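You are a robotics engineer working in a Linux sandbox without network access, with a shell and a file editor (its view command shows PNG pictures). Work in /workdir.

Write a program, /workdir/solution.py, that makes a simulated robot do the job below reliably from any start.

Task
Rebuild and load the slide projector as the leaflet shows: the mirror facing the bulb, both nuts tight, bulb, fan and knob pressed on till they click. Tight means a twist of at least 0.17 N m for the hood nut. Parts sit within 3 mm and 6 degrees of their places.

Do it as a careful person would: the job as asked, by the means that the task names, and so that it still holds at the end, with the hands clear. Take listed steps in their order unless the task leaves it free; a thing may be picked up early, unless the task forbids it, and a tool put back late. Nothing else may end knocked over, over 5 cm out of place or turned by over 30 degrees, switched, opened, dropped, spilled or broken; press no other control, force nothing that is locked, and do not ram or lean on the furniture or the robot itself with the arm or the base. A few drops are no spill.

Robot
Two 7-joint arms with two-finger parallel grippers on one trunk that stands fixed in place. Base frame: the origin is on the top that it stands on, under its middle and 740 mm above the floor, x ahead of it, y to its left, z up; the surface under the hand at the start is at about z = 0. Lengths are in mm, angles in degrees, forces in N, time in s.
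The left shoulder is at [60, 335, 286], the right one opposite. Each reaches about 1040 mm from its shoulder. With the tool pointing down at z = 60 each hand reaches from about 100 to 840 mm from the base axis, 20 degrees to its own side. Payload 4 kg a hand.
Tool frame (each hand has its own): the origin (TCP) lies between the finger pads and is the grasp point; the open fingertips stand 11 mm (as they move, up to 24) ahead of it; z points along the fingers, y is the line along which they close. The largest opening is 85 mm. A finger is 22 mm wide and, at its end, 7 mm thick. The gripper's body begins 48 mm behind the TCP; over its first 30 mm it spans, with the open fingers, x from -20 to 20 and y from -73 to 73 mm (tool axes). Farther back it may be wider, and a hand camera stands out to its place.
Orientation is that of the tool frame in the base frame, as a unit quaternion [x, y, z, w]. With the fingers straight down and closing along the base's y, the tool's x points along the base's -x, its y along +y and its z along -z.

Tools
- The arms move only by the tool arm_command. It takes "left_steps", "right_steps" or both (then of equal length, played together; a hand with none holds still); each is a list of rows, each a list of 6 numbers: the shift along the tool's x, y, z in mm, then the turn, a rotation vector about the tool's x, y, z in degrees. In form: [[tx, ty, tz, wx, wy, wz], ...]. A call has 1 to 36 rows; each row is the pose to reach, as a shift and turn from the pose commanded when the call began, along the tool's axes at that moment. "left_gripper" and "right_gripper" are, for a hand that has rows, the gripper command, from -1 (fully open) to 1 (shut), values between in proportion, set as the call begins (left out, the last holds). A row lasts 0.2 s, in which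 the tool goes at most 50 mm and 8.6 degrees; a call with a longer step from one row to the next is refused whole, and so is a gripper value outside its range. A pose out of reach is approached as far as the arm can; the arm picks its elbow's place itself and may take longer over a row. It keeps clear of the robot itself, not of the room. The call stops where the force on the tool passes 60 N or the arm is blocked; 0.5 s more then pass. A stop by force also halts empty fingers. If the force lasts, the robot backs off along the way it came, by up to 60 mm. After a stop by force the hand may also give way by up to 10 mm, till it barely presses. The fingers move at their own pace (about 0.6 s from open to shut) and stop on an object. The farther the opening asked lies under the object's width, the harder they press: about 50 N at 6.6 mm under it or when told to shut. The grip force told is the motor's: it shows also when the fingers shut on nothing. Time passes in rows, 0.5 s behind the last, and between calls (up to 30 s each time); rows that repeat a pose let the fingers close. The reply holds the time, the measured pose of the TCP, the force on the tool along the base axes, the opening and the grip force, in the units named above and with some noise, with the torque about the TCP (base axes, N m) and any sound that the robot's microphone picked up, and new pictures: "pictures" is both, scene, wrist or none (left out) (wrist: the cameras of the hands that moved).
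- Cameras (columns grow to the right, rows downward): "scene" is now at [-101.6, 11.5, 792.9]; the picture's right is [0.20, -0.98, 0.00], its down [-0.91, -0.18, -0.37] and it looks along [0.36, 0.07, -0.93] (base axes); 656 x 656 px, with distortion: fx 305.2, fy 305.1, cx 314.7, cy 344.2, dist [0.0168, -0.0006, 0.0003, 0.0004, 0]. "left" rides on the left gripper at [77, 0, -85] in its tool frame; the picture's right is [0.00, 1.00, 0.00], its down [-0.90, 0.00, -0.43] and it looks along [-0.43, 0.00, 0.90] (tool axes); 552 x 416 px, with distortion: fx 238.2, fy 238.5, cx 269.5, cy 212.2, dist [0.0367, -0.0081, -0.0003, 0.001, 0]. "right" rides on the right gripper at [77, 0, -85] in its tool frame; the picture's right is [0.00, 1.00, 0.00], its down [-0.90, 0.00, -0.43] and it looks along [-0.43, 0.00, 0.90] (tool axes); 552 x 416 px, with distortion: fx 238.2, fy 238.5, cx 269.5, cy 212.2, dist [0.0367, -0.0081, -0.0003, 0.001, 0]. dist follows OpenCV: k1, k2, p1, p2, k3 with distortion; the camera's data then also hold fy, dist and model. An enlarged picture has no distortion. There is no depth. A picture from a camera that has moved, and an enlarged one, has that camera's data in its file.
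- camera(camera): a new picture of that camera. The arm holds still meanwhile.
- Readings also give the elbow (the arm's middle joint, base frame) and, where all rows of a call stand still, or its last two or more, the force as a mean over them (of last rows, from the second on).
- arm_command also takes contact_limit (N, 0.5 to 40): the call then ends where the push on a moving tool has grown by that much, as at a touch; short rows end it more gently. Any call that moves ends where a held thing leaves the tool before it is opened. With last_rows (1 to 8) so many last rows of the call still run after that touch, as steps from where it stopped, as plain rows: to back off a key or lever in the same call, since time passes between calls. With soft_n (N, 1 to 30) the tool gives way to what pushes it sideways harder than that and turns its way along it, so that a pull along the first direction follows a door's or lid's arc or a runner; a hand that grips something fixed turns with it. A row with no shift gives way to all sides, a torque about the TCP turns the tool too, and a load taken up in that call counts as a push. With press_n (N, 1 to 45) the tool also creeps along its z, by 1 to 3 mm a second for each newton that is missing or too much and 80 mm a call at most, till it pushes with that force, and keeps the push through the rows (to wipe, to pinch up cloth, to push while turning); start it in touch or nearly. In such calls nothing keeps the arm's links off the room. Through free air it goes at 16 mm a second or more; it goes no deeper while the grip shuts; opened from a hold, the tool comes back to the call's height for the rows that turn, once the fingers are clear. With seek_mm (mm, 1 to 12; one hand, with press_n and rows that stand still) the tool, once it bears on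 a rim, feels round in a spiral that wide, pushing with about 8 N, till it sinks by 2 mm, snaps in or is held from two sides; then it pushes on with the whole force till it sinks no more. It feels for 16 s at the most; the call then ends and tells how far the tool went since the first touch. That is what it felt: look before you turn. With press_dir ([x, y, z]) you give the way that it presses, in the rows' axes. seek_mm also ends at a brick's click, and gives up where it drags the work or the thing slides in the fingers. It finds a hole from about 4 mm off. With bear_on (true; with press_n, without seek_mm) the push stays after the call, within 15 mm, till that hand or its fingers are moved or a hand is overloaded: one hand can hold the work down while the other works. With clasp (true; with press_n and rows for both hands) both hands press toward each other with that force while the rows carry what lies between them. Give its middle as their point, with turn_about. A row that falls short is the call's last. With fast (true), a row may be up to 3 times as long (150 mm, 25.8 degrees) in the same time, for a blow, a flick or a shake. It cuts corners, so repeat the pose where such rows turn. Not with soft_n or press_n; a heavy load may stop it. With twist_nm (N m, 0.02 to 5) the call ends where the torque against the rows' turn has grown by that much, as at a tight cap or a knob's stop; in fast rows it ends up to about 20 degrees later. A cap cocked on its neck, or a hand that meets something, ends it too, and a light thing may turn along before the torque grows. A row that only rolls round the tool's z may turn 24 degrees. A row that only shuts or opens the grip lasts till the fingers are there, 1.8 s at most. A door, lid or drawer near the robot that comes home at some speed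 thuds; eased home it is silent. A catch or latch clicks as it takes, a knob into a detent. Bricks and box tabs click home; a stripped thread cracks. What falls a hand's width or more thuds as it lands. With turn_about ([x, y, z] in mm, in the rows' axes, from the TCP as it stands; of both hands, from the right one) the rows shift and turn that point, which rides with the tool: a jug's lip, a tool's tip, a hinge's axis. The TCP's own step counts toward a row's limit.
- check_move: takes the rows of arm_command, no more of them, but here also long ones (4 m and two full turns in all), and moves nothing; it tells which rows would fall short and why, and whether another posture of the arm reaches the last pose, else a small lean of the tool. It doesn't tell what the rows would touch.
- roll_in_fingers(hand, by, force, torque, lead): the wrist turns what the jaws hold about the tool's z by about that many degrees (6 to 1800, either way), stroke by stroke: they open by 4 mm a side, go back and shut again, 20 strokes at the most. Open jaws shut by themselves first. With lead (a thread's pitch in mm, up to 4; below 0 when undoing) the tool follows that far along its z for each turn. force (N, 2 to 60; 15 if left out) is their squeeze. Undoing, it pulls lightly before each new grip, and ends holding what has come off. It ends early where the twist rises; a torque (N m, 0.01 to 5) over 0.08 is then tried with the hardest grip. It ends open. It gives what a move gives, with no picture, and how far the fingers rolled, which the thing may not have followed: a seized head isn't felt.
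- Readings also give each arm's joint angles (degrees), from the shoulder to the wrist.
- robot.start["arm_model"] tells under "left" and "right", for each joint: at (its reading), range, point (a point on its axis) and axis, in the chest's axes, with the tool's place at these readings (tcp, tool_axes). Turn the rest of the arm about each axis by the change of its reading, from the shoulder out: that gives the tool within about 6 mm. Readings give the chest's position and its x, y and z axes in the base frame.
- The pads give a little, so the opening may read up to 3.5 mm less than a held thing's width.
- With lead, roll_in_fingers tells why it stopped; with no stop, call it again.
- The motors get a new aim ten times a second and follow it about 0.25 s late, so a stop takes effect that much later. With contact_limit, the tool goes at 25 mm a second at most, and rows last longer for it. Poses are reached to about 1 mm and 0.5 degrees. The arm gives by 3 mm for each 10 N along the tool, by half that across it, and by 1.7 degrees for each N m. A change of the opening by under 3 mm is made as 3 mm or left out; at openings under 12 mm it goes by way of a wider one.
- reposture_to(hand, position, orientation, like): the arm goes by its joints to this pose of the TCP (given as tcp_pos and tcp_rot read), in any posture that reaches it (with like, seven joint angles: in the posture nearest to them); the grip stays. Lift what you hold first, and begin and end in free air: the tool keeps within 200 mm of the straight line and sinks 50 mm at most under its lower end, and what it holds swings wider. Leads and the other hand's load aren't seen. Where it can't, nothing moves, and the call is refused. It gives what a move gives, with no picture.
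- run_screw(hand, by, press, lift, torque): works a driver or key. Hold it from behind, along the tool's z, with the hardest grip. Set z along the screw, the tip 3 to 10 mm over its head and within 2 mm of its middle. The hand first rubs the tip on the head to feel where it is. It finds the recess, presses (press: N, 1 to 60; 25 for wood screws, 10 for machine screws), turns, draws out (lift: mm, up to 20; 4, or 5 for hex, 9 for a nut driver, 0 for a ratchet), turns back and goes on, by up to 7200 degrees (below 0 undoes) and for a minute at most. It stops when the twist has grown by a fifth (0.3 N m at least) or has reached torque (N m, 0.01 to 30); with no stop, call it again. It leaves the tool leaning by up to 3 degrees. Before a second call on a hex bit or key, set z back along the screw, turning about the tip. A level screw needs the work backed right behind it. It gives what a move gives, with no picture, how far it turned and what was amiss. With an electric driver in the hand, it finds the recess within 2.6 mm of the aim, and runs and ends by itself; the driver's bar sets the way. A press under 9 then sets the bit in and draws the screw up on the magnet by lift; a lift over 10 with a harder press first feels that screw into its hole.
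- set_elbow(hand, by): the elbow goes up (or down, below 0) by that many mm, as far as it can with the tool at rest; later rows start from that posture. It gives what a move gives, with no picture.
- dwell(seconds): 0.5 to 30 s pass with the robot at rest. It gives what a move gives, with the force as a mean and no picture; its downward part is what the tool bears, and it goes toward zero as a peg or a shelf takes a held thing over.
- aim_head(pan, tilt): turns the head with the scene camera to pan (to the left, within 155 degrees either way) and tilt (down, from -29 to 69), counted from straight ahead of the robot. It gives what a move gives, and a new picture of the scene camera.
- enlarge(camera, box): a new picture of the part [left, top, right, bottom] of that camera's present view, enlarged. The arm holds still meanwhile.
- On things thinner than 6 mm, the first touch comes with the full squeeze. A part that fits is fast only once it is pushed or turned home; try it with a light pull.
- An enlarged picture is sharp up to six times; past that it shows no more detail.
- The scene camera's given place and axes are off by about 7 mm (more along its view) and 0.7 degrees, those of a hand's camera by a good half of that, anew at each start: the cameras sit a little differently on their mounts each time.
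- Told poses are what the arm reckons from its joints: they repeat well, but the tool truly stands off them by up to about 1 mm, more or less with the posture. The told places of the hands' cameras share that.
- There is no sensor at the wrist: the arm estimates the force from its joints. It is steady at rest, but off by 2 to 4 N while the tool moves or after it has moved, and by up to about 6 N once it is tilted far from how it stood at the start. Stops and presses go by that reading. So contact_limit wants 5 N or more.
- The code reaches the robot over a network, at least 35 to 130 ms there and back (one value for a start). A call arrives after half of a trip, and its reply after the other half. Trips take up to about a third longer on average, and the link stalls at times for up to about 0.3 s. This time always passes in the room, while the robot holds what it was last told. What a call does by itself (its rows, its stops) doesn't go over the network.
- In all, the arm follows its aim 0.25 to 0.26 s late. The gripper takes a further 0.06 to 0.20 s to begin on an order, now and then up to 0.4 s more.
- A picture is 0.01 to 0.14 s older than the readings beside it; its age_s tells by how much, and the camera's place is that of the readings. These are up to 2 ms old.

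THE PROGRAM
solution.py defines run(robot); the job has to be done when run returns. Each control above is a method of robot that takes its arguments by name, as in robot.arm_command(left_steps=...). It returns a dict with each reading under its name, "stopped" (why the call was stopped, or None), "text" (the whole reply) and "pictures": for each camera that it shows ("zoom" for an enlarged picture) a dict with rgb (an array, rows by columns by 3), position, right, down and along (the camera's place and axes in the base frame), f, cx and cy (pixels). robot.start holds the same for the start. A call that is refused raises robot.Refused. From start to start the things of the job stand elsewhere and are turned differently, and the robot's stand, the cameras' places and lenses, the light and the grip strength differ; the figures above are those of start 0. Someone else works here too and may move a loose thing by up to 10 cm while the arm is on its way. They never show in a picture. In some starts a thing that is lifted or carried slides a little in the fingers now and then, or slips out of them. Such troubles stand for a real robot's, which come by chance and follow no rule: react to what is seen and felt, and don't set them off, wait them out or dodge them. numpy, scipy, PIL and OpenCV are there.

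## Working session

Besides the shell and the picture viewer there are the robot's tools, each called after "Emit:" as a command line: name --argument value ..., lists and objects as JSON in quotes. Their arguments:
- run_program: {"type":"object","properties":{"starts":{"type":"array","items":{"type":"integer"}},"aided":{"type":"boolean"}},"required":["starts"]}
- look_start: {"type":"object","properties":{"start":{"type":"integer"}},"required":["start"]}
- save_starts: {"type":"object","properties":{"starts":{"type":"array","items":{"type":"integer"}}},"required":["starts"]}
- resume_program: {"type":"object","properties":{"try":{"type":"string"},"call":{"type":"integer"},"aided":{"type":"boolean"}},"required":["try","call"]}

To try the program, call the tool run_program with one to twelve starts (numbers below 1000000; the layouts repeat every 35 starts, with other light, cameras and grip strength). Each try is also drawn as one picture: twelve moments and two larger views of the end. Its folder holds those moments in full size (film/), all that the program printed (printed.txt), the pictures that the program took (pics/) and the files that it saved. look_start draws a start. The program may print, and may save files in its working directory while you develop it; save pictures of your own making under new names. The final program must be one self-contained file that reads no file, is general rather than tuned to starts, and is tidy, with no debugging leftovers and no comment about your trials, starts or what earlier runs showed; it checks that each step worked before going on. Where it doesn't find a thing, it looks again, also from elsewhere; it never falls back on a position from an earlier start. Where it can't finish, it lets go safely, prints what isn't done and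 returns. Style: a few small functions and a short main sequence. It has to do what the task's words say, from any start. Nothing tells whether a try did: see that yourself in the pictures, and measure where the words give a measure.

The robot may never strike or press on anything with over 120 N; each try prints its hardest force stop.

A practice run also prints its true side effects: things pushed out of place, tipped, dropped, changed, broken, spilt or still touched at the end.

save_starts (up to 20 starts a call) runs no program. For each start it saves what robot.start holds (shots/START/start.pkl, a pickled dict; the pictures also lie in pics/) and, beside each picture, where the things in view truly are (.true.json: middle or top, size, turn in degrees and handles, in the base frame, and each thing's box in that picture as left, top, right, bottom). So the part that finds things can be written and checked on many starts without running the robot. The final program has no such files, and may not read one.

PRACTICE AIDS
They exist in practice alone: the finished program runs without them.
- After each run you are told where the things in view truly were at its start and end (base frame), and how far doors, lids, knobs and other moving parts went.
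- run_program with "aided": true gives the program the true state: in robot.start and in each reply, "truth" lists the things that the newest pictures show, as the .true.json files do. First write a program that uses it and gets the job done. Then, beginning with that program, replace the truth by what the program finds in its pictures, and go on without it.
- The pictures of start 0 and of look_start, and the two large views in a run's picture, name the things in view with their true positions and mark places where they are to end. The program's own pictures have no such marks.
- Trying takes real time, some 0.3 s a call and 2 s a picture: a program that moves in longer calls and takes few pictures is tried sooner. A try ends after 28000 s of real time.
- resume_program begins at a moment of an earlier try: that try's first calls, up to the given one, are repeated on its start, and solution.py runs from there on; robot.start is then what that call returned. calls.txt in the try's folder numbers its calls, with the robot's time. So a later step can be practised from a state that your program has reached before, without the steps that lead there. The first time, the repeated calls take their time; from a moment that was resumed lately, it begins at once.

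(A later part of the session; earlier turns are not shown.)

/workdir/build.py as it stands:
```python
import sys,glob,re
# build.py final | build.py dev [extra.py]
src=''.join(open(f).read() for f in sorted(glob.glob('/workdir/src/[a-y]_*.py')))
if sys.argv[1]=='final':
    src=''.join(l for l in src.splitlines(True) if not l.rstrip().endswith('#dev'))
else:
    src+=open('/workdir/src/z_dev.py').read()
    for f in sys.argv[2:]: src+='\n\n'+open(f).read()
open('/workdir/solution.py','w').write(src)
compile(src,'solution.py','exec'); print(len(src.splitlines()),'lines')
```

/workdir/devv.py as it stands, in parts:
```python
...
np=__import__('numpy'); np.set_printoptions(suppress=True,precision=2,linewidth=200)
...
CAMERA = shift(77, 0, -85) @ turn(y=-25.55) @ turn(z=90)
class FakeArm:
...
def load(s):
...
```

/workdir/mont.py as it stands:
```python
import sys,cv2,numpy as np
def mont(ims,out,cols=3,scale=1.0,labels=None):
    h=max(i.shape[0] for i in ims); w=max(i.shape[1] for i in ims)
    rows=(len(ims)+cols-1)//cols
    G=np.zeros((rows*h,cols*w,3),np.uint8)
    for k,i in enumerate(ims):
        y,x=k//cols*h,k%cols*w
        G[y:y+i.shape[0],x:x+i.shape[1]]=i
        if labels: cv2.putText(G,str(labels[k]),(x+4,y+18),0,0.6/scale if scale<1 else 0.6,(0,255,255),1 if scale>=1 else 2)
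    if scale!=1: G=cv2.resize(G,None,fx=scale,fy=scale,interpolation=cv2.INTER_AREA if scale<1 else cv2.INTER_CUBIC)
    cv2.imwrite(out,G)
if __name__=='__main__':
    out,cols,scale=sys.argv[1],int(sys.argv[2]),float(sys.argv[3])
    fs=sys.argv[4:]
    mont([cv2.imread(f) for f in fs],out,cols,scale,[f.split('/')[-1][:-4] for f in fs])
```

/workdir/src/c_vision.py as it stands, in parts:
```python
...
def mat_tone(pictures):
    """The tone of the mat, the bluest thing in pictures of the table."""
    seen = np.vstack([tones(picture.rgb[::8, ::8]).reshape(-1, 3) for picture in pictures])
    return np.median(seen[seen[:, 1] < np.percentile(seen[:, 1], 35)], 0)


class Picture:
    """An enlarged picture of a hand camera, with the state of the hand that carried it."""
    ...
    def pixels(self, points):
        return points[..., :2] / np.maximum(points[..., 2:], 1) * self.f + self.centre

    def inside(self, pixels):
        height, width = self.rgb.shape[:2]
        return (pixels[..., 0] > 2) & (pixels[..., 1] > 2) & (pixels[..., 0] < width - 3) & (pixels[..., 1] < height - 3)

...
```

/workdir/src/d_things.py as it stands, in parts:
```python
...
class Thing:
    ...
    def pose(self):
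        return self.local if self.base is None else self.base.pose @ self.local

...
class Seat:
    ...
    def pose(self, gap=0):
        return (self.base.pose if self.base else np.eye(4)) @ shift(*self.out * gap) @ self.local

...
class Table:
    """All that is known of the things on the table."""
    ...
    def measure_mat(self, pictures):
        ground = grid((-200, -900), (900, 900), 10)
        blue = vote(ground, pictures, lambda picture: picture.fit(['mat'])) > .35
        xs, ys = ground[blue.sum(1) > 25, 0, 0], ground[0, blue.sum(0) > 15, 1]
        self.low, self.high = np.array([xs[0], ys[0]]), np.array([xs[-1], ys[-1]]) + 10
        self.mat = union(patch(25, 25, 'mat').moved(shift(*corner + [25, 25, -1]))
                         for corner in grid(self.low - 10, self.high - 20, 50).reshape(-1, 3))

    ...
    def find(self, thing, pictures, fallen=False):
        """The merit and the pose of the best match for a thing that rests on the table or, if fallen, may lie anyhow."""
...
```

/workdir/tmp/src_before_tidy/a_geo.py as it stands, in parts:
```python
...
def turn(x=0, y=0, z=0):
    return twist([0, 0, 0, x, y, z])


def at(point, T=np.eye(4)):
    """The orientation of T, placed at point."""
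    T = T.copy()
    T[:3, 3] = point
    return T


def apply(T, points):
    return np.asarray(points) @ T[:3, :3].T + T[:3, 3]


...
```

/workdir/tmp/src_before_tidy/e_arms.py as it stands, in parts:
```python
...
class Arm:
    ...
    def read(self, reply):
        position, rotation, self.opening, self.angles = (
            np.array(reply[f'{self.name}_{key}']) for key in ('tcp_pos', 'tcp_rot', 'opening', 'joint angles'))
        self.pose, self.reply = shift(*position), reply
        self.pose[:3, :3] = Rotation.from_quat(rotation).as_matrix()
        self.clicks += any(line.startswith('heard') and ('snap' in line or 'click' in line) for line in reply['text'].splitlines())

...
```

```bash
cd /workdir; OMP_NUM_THREADS=1 python3 t20.py 0 | cut -c1-400; ls runs/028_start13/pics | head -30; ls runs/028_start13/pics | wc -l; cat devv.py; grep -l leaflet t*.py | tr '\n' ' '
```

```text
0 16 [ -60 -550] [740 690] body 1.14 0.73 leaflet:0.95/-1 hood:1.21/1 slide r:1.03/-1 optics :1.11/-1 magazin:1.20/1 stand:1.38/-1 front n:1.28/-1 cradle:1.13/-1 fan:1.13/3 rear nu:1.05/-1 lens:1.02/0 bulb:0.90/3 knob:0.86/1 [504.  77.   0.  -0.   0.   1.] 52s
000_left.json
000_left.png
000_right.json
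000_right.png
000_scene.json
000_scene.png
007_zoom.json
007_zoom.png
009_zoom.json
009_zoom.png
011_zoom.json
011_zoom.png
012_zoom.json
012_zoom.png
016_zoom.json
016_zoom.png
017_zoom.json
017_zoom.png
023_zoom.json
023_zoom.png
024_zoom.json
024_zoom.png
026_zoom.json
026_zoom.png
027_zoom.json
027_zoom.png
031_zoom.json
031_zoom.png
032_zoom.json
032_zoom.png
220
import pickle,sys,time,glob
sys.path.insert(0,'/workdir')
np=__import__('numpy'); np.set_printoptions(suppress=True,precision=2,linewidth=200)
HOOKS={}
def log(*a,**k):
    if a[0] in HOOKS: HOOKS[a[0]](*a[1:],**k)
def truth(*a): pass
for f in sorted(glob.glob('/workdir/src/[a-f]_*.py')): exec(compile(open(f).read(),f,'exec'))
from mont import mont
CAMERA = shift(77, 0, -85) @ turn(y=-25.55) @ turn(z=90)
class FakeArm:
    def __init__(s,h): s.hand=h; s.eye=CAMERA.copy(); s.opening=85
def load(s):
    V,tr=pickle.load(open(f'/workdir/runs/01{0 if s<2 else 1}_start{s}/views.pkl','rb'))
    arms={h:FakeArm(h) for h in ('left','right')}; P=[]; truth={}
    for v in V:
        for t in v[5] or []: truth[(t['name'],tuple(t['centre']))]=t
        if v[1]=='scene': continue
        A=arms[v[1]]; A.pose=v[2]; p=Picture(v[4],A); p.name=v[0]; p.raw=v[4]; P.append(p)
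    for A in arms.values(): A.mat=mat_tone([p for p in P if p.arm is A and p.name=='survey'])
    for t in tr['start']: truth[(t['name'],tuple(t['centre']))]=t
    return arms,P,list(truth.values())
def draw(p,items,scale=1):
    im=cv2.resize(p.raw['rgb'][...,::-1],None,fx=scale,fy=scale,interpolation=cv2.INTER_CUBIC)
    for shape,T in items:
        if T is None: continue
        pts,_=outline(p,shape,p.view@T)
        for q in (p.pixels(apply(p.view@T,pts))+.5)*scale-.5: cv2.circle(im,(int(q[0]*16),int(q[1]*16)),8,(0,255,0),-1,cv2.LINE_AA,4)
    return im
def dbg(f):
    d=pickle.load(open(f,'rb')); A=FakeArm('x'); A.eye,A.mat,A.opening,A.pose=d['eye'],d['mat'],d['opening'],d['tool']
    p=Picture(d['data'],A); p.raw=d['data']; W=Table(); st=d['state']
    by={x.name:x for x in (*W.loose,*W.optics,*W.slides)}
    for h,v in st['arms'].items(): by[h]=FakeArm(h); by[h].pose=v[2]
    for n,(b,l) in st['things'].items(): by[n].base,by[n].local=by.get(b),l
    W.low,W.high=st['low'],st['high']; W.mat=union(patch(25, 25, 'mat').moved(shift(*corner + [25, 25, -1])) for corner in grid(W.low - 10, W.high - 20, 50).reshape(-1, 3))
    return p,W,d['pose'],by
def world(st):
    W=Table(); by={x.name:x for x in (*W.loose,*W.optics,*W.slides)}
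    for h,v in st['arms'].items(): by[h]=FakeArm(h); by[h].eye,by[h].mat,by[h].pose=v
    for n,(b,l) in st['things'].items(): by[n].base,by[n].local=by.get(b),(l@ALONG_X if n=='lens' and l is not None and 'v2' not in st else l)
    W.low,W.high=st['low'],st['high']; W.mat=union(patch(25, 25, 'mat').moved(shift(*corner + [25, 25, -1])) for corner in grid(W.low - 10, W.high - 20, 50).reshape(-1, 3))
    return W,by
def drop(f):
    d=pickle.load(open(f,'rb')); W,by=world(d['state']); P=[]
    for data,tool,h,op in d['pics']:
        A=by[h]; A.pose,A.opening=tool,op; p=Picture(data,A); p.raw=data; P.append(p)
    return P,W,by,d
t12.py t14.py t20.py t22.py t3.py t44.py t6.py t8.py 
```

```bash
cd /workdir; cat runs/028_start13/pics/007_zoom.json | head -c 600; echo; cat > leaf.py <<'EOF'
# leaf.py RUNDIR... : the leaflet of each try, seen flat -> tmp/leaf.jpg
from devv import *
import json
ims=[]
for r in sys.argv[1:]:
    fs=sorted(glob.glob(f'runs/{r}/pics/*_zoom.png'))[:12]; P=[]; arms=[FakeArm('l'),FakeArm('r')]
    for i,f in enumerate(fs):
        d=json.load(open(f[:-3]+'json')); d['rgb']=cv2.imread(f)[...,::-1]
        C=at(d['position']); C[:3,:3]=np.transpose([d['right'],d['down'],d['along']])
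        A=arms[i//6]; A.pose=C@inv(CAMERA); p=Picture(d,A); p.raw=d['rgb']; P.append(p)
    for A in arms: A.mat=mat_tone([p for p in P if p.arm is A])
    W=Table(); W.measure_mat(P); m,pose=W.find(W.leaflet,P); T=pose@turn(y=30)
    u,v=np.meshgrid(np.linspace(212,-212,640),np.linspace(302,0,456)); pts=apply(T,np.stack([0*u-1.5,u,v],-1))
    c=[]
    for p in P:
        px=p.pixels(apply(p.view,pts)); ok=p.inside(px)
        im=cv2.remap(p.raw,px.astype(np.float32),None,cv2.INTER_CUBIC)
        res=norm(px[300,330]-px[300,310])*norm(px[310,320]-px[290,320])
        c.append((res*ok[228:].mean()**2,im,ok))
    c.sort(key=lambda x:x[0]); out=np.zeros_like(im)
    for _,im,ok in c: out[ok]=im[ok]
    out=out[...,::-1].copy(); cv2.putText(out,r,(5,20),0,.6,(0,0,255),2); ims.append(out)
ims+=[0*ims[0]]*(-len(ims)%2)
cv2.imwrite('tmp/leaf.jpg',np.vstack([np.hstack(ims[i:i+2]) for i in range(0,len(ims),2)]))
EOF
OMP_NUM_THREADS=1 python3 leaf.py 028_start12 028_start13 028_start14 028_start15 028_start16 028_start17
```

```text
{"position": [388.8, 447.9, 499.2], "right": [1.0, -0.0038, 0.008], "down": [-0.0059, -0.9597, 0.2811], "along": [0.0066, -0.2811, -0.9597], "f": 406.9, "cx": 447.1, "cy": 352.8, "age_s": 0.028}
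```

View /workdir/tmp/leaf.jpg

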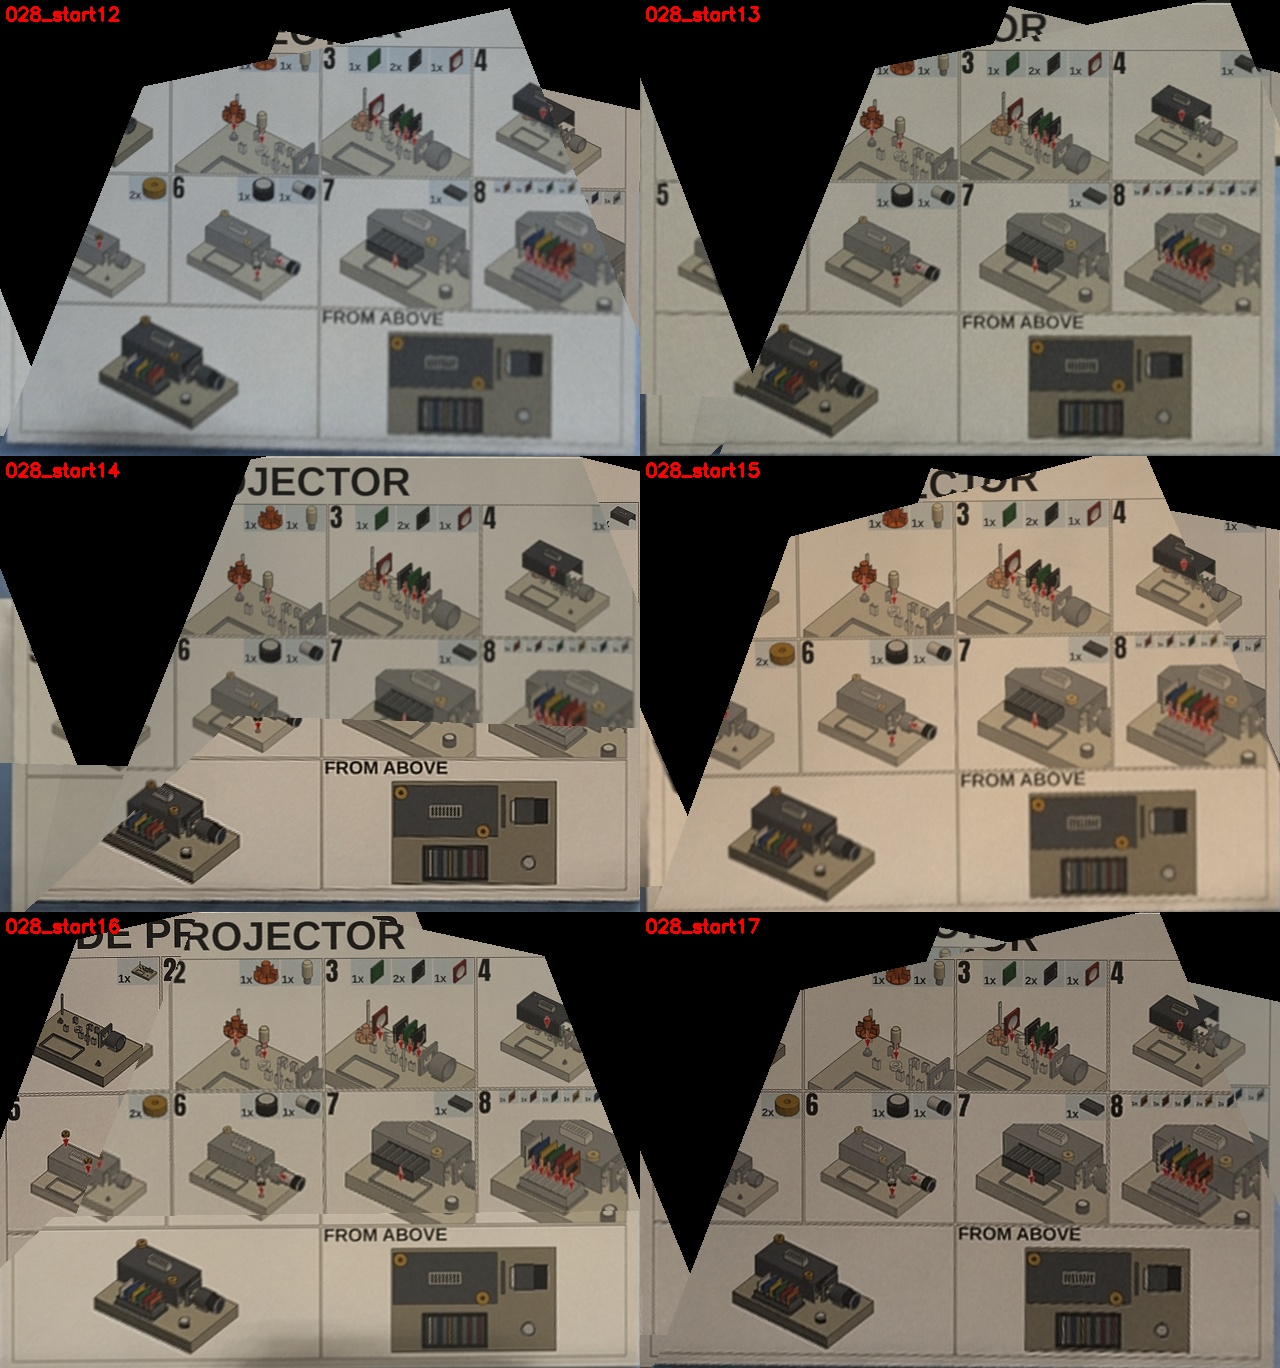

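```bash
cd /workdir
python3 build.py dev x1.py
```

```text
1694 lines
```

Emit:
run_program --starts '[18,19,20,21,22,23]'

```text
start 18: the program ran to its end; ended at 1724 s after 544 calls; force stops 0; side effects: none; picture: runs/030_start18/film.png
truly, at the start (base frame, mm): projector body middle [256.0, -225.0, 58.0], turned -78.0 degrees; red-framed mirror middle [286.0, 84.0, 29.0], turned -78.0 degrees; condenser lens middle [271.0, 155.0, 29.0], turned -78.0 degrees; green heat filter middle [278.0, 120.0, 29.0], turned -78.0 degrees; condenser lens middle [293.0, 49.0, 29.0], turned -78.0 degrees; lamp hood middle [595.0, 134.0, 40.0], turned 53.0 degrees; projection lens middle [471.0, -592.0, 23.0], turned -14.0 degrees; slide magazine middle [316.0, -528.0, 13.0], turned -97.0 degrees; white photo slide middle [176.0, -567.0, 31.0], turned -123.0 degrees; blue photo slide middle [229.0, -486.0, 31.0], turned -123.0 degrees; yellow photo slide middle [141.0, -621.0, 31.0], turned -123.0 degrees; green photo slide middle [211.0, -513.0, 31.0], turned -123.0 degrees; red photo slide middle [159.0, -594.0, 31.0], turned -123.0 degrees; orange photo slide middle [194.0, -540.0, 31.0], turned -123.0 degrees; projector bulb middle [439.0, -43.0, 9.0], turned 87.0 degrees; orange fan middle [132.0, -15.0, 16.0], turned 85.0 degrees
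truly, at the end (base frame, mm): projector body middle [256.0, -224.0, 58.0], turned -78.0 degrees; red-framed mirror middle [279.0, -142.0, 63.0], turned -78.0 degrees; condenser lens middle [301.0, -244.0, 63.0], turned -79.0 degrees; green heat filter middle [296.0, -220.0, 63.0], turned -79.0 degrees; condenser lens middle [291.0, -197.0, 63.0], turned -78.0 degrees; lamp hood middle [284.0, -166.0, 80.0], turned -78.0 degrees; projection lens middle [316.0, -315.0, 64.0], turned -78.0 degrees; slide magazine middle [193.0, -201.0, 53.0], turned 102.0 degrees; white photo slide middle [184.0, -157.0, 69.0], turned -78.0 degrees; blue photo slide middle [188.0, -174.0, 69.0], turned 102.0 degrees; yellow photo slide middle [191.0, -192.0, 69.0], turned 102.0 degrees; green photo slide middle [195.0, -210.0, 69.0], turned 102.0 degrees; red photo slide middle [199.0, -227.0, 69.0], turned 102.0 degrees; orange photo slide middle [202.0, -245.0, 69.0], turned -78.0 degrees; projector bulb middle [285.0, -169.0, 63.0], turned 23.0 degrees; focus knob middle [222.0, -334.0, 54.0], turned -28.0 degrees
red slide: it has turned too far in the fingers

start 19: the program ran to its end; ended at 1600 s after 499 calls; force stops 0; side effects: none; picture: runs/030_start19/film.png
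truly, at the start (base frame, mm): projector body middle [351.0, 68.0, 58.0], turned -93.0 degrees; red-framed mirror middle [182.0, 349.0, 29.0], turned -74.0 degrees; condenser lens middle [162.0, 419.0, 29.0], turned -74.0 degrees; green heat filter middle [172.0, 384.0, 29.0], turned -74.0 degrees; condenser lens middle [191.0, 315.0, 29.0], turned -74.0 degrees; lamp hood middle [514.0, 394.0, 40.0], turned -170.0 degrees; projection lens middle [536.0, -211.0, 23.0], turned 97.0 degrees; slide magazine middle [453.0, -439.0, 13.0], turned 99.0 degrees; white photo slide middle [206.0, -224.0, 31.0], turned -86.0 degrees; blue photo slide middle [198.0, -128.0, 31.0], turned -86.0 degrees; yellow photo slide middle [211.0, -287.0, 31.0], turned -86.0 degrees; green photo slide middle [201.0, -160.0, 31.0], turned -86.0 degrees; red photo slide middle [208.0, -256.0, 31.0], turned -86.0 degrees; orange photo slide middle [203.0, -192.0, 31.0], turned -86.0 degrees; projector bulb middle [175.0, 35.0, 9.0], turned 89.0 degrees; orange fan middle [329.0, 444.0, 16.0], turned 57.0 degrees
truly, at the end (base frame, mm): projector body middle [351.0, 68.0, 58.0], turned -93.0 degrees; red-framed mirror middle [396.0, 142.0, 63.0], turned -92.0 degrees; condenser lens middle [389.0, 38.0, 63.0], turned -93.0 degrees; green heat filter middle [391.0, 62.0, 63.0], turned -93.0 degrees; condenser lens middle [392.0, 86.0, 63.0], turned -93.0 degrees; lamp hood middle [394.0, 118.0, 80.0], turned -93.0 degrees; projection lens middle [385.0, -35.0, 64.0], turned -93.0 degrees; slide magazine middle [297.0, 106.0, 53.0], turned -94.0 degrees; white photo slide middle [300.0, 151.0, 69.0], turned -94.0 degrees; blue photo slide middle [299.0, 133.0, 69.0], turned -94.0 degrees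; yellow photo slide middle [298.0, 115.0, 69.0], turned -94.0 degrees; green photo slide middle [296.0, 97.0, 69.0], turned -94.0 degrees; red photo slide middle [295.0, 79.0, 69.0], turned -94.0 degrees; orange photo slide middle [294.0, 61.0, 69.0], turned -94.0 degrees; projector bulb middle [394.0, 114.0, 63.0], turned -21.0 degrees; orange fan middle [397.0, 181.0, 60.0], turned -94.0 degrees

start 20: the program ran to its end; ended at 1480 s after 464 calls; force stops 0; side effects: none; picture: runs/030_start20/film.png
truly, at the start (base frame, mm): projector body middle [386.0, 42.0, 58.0], turned 84.0 degrees; red-framed mirror middle [220.0, 380.0, 29.0], turned -123.0 degrees; condenser lens middle [260.0, 441.0, 29.0], turned -123.0 degrees; green heat filter middle [240.0, 411.0, 29.0], turned -123.0 degrees; condenser lens middle [201.0, 350.0, 29.0], turned -123.0 degrees; lamp hood middle [479.0, 465.0, 40.0], turned 173.0 degrees; projection lens middle [456.0, -403.0, 23.0], turned -5.0 degrees; slide magazine middle [347.0, -210.0, 13.0], turned -101.0 degrees; white photo slide middle [177.0, -234.0, 31.0], turned -82.0 degrees; blue photo slide middle [164.0, -139.0, 31.0], turned -82.0 degrees; yellow photo slide middle [187.0, -297.0, 31.0], turned -82.0 degrees; green photo slide middle [168.0, -170.0, 31.0], turned -82.0 degrees; red photo slide middle [182.0, -265.0, 31.0], turned -82.0 degrees; orange photo slide middle [173.0, -202.0, 31.0], turned -82.0 degrees; projector bulb middle [383.0, 368.0, 9.0], turned 170.0 degrees; orange fan middle [220.0, 115.0, 16.0], turned 141.0 degrees
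truly, at the end (base frame, mm): projector body middle [387.0, 42.0, 58.0], turned 84.0 degrees; condenser lens middle [349.0, 74.0, 63.0], turned -96.0 degrees; lamp hood middle [343.0, -6.0, 80.0], turned 84.0 degrees; projection lens middle [357.0, 147.0, 64.0], turned 84.0 degrees; slide magazine middle [439.0, 1.0, 53.0], turned -95.0 degrees; white photo slide middle [435.0, -44.0, 69.0], turned -95.0 degrees; blue photo slide middle [436.0, -26.0, 69.0], turned -95.0 degrees; yellow photo slide middle [438.0, -8.0, 69.0], turned -95.0 degrees; green photo slide middle [440.0, 10.0, 69.0], turned -95.0 degrees; red photo slide middle [441.0, 28.0, 69.0], turned -95.0 degrees; orange photo slide middle [443.0, 45.0, 69.0], turned -95.0 degrees; projector bulb middle [342.0, -2.0, 63.0], turned -38.0 degrees; focus knob middle [451.0, 136.0, 53.0], turned -62.0 degrees; hood nut middle [385.0, 58.0, 109.0], turned 14.0 degrees; hood nut middle [300.0, -84.0, 109.0], turned 147.0 degrees; lens rack middle [230.0, 396.0, 10.0], turned -123.0 degrees

start 21: the program ran to its end; ended at 2018 s after 640 calls; force stops 0; side effects: none; picture: runs/030_start21/film.png
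truly, at the start (base frame, mm): projector body middle [277.0, -42.0, 58.0], turned 32.0 degrees; red-framed mirror middle [172.0, 195.0, 29.0], turned -88.0 degrees; condenser lens middle [169.0, 266.0, 29.0], turned -88.0 degrees; green heat filter middle [171.0, 231.0, 29.0], turned -88.0 degrees; condenser lens middle [173.0, 159.0, 29.0], turned -88.0 degrees; lamp hood middle [516.0, 314.0, 40.0], turned 120.0 degrees; projection lens middle [603.0, -361.0, 23.0], turned 169.0 degrees; slide magazine middle [373.0, -348.0, 13.0], turned 98.0 degrees; white photo slide middle [264.0, -371.0, 31.0], turned -91.0 degrees; blue photo slide middle [266.0, -275.0, 31.0], turned -91.0 degrees; yellow photo slide middle [263.0, -435.0, 31.0], turned -91.0 degrees; green photo slide middle [265.0, -307.0, 31.0], turned -91.0 degrees; red photo slide middle [263.0, -403.0, 31.0], turned -91.0 degrees; orange photo slide middle [264.0, -339.0, 31.0], turned -91.0 degrees; projector bulb middle [198.0, 328.0, 9.0], turned 112.0 degrees; orange fan middle [179.0, 394.0, 16.0], turned 159.0 degrees
truly, at the end (base frame, mm): projector body middle [276.0, -44.0, 58.0], turned 32.0 degrees; lamp hood middle [210.0, -37.0, 80.0], turned 32.0 degrees; projection lens middle [341.0, 43.0, 64.0], turned 32.0 degrees; slide magazine middle [276.0, -110.0, 53.0], turned -148.0 degrees; white photo slide middle [238.0, -134.0, 69.0], turned -148.0 degrees; blue photo slide middle [253.0, -124.0, 69.0], turned -148.0 degrees; yellow photo slide middle [269.0, -115.0, 69.0], turned 31.0 degrees; green photo slide middle [284.0, -106.0, 69.0], turned -148.0 degrees; red photo slide middle [300.0, -96.0, 69.0], turned 32.0 degrees; orange photo slide middle [314.0, -87.0, 69.0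], turned -148.0 degrees; focus knob middle [390.0, -38.0, 53.0], turned -12.0 degrees; hood nut middle [288.0, -33.0, 109.0], turned -16.0 degrees; hood nut middle [123.0, -51.0, 109.0], turned 30.0 degrees
bulb: it does not show in the fingers
front nut: it slipped out of the fingers
front nut: it slipped out of the fingers
white slide: it slipped out of the fingers

start 22: the program ran to its end; ended at 1690 s after 535 calls; force stops 1, the hardest at 60 N; side effects: none; picture: runs/030_start22/film.png
truly, at the start (base frame, mm): projector body middle [326.0, 116.0, 58.0], turned -96.0 degrees; red-framed mirror middle [211.0, 374.0, 29.0], turned -77.0 degrees; condenser lens middle [194.0, 444.0, 29.0], turned -77.0 degrees; green heat filter middle [202.0, 409.0, 29.0], turned -77.0 degrees; condenser lens middle [219.0, 339.0, 29.0], turned -77.0 degrees; lamp hood middle [519.0, 509.0, 40.0], turned 46.0 degrees; projection lens middle [303.0, -143.0, 23.0], turned -129.0 degrees; slide magazine middle [421.0, -387.0, 13.0], turned -68.0 degrees; white photo slide middle [126.0, -179.0, 31.0], turned -58.0 degrees; blue photo slide middle [75.0, -98.0, 31.0], turned -58.0 degrees; yellow photo slide middle [160.0, -234.0, 31.0], turned -58.0 degrees; green photo slide middle [92.0, -125.0, 31.0], turned -58.0 degrees; red photo slide middle [143.0, -207.0, 31.0], turned -58.0 degrees; orange photo slide middle [109.0, -152.0, 31.0], turned -58.0 degrees; projector bulb middle [144.0, 185.0, 9.0], turned -25.0 degrees; orange fan middle [47.0, 227.0, 16.0], turned -155.0 degrees
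truly, at the end (base frame, mm): projector body middle [325.0, 117.0, 58.0], turned -96.0 degrees; red-framed mirror middle [373.0, 188.0, 63.0], turned -96.0 degrees; condenser lens middle [362.0, 85.0, 63.0], turned -96.0 degrees; condenser lens middle [367.0, 132.0, 63.0], turned -96.0 degrees; lamp hood middle [370.0, 164.0, 80.0], turned -96.0 degrees; projection lens middle [355.0, 12.0, 64.0], turned -96.0 degrees; slide magazine middle [274.0, 158.0, 53.0], turned 84.0 degrees; white photo slide middle [279.0, 203.0, 69.0], turned -96.0 degrees; blue photo slide middle [277.0, 185.0, 69.0], turned -96.0 degrees; yellow photo slide middle [275.0, 167.0, 69.0], turned -96.0 degrees; green photo slide middle [273.0, 149.0, 69.0], turned -96.0 degrees; red photo slide middle [272.0, 131.0, 69.0], turned -96.0 degrees; orange photo slide middle [270.0, 113.0, 69.0], turned -96.0 degrees; focus knob middle [260.0, 23.0, 53.0], turned 6.0 degrees; hood nut middle [413.0, 242.0, 109.0], turned -36.0 degrees; hood nut middle [327.0, 100.0, 109.0], turned -140.0 degrees

start 23: the program ran to its end; ended at 1700 s after 520 calls; force stops 0; side effects: none; picture: runs/030_start23/film.png
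truly, at the start (base frame, mm): projector body middle [361.0, 168.0, 58.0], turned 78.0 degrees; red-framed mirror middle [185.0, 440.0, 29.0], turned -78.0 degrees; condenser lens middle [193.0, 405.0, 29.0], turned -78.0 degrees; lamp hood middle [515.0, 505.0, 40.0], turned 44.0 degrees; projection lens middle [468.0, -225.0, 23.0], turned -2.0 degrees; slide magazine middle [367.0, -123.0, 13.0], turned -79.0 degrees; white photo slide middle [264.0, -151.0, 31.0], turned -94.0 degrees; blue photo slide middle [270.0, -55.0, 31.0], turned -94.0 degrees; yellow photo slide middle [259.0, -215.0, 31.0], turned -94.0 degrees; green photo slide middle [268.0, -87.0, 31.0], turned -94.0 degrees; red photo slide middle [261.0, -183.0, 31.0], turned -94.0 degrees; orange photo slide middle [266.0, -119.0, 31.0], turned -94.0 degrees; projector bulb middle [287.0, 505.0, 9.0], turned -118.0 degrees; orange fan middle [164.0, 199.0, 16.0], turned -84.0 degrees; focus knob middle [102.0, 12.0, 9.0], turned -51.0 degrees; hood nut middle [85.0, -164.0, 7.0], turned -177.0 degrees
truly, at the end (base frame, mm): projector body middle [360.0, 168.0, 58.0], turned 79.0 degrees; lamp hood middle [311.0, 125.0, 80.0], turned 78.0 degrees; projection lens middle [341.0, 275.0, 64.0], turned 79.0 degrees; slide magazine middle [408.0, 122.0, 53.0], turned -101.0 degrees; white photo slide middle [400.0, 78.0, 69.0], turned -101.0 degrees; blue photo slide middle [403.0, 95.0, 69.0], turned -102.0 degrees; yellow photo slide middle [407.0, 113.0, 69.0], turned -101.0 degrees; green photo slide middle [410.0, 131.0, 69.0], turned -101.0 degrees; red photo slide middle [414.0, 148.0, 69.0], turned -101.0 degrees; orange photo slide middle [417.0, 166.0, 69.0], turned -101.0 degrees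; projector bulb middle [311.0, 129.0, 63.0], turned -25.0 degrees; focus knob middle [434.0, 255.0, 53.0], turned -44.0 degrees; hood nut middle [261.0, 51.0, 109.0], turned -96.0 degrees; hood nut middle [360.0, 184.0, 109.0], turned 178.0 degrees; lens rack middle [182.0, 458.0, 10.0], turned -78.0 degrees
rear nut: the rear nut is not tight
lens: the right arm did not get there: stopped in row 18 (right hand): the arm was blocked (hand on something outside); the commanded pose is now the measured one
```

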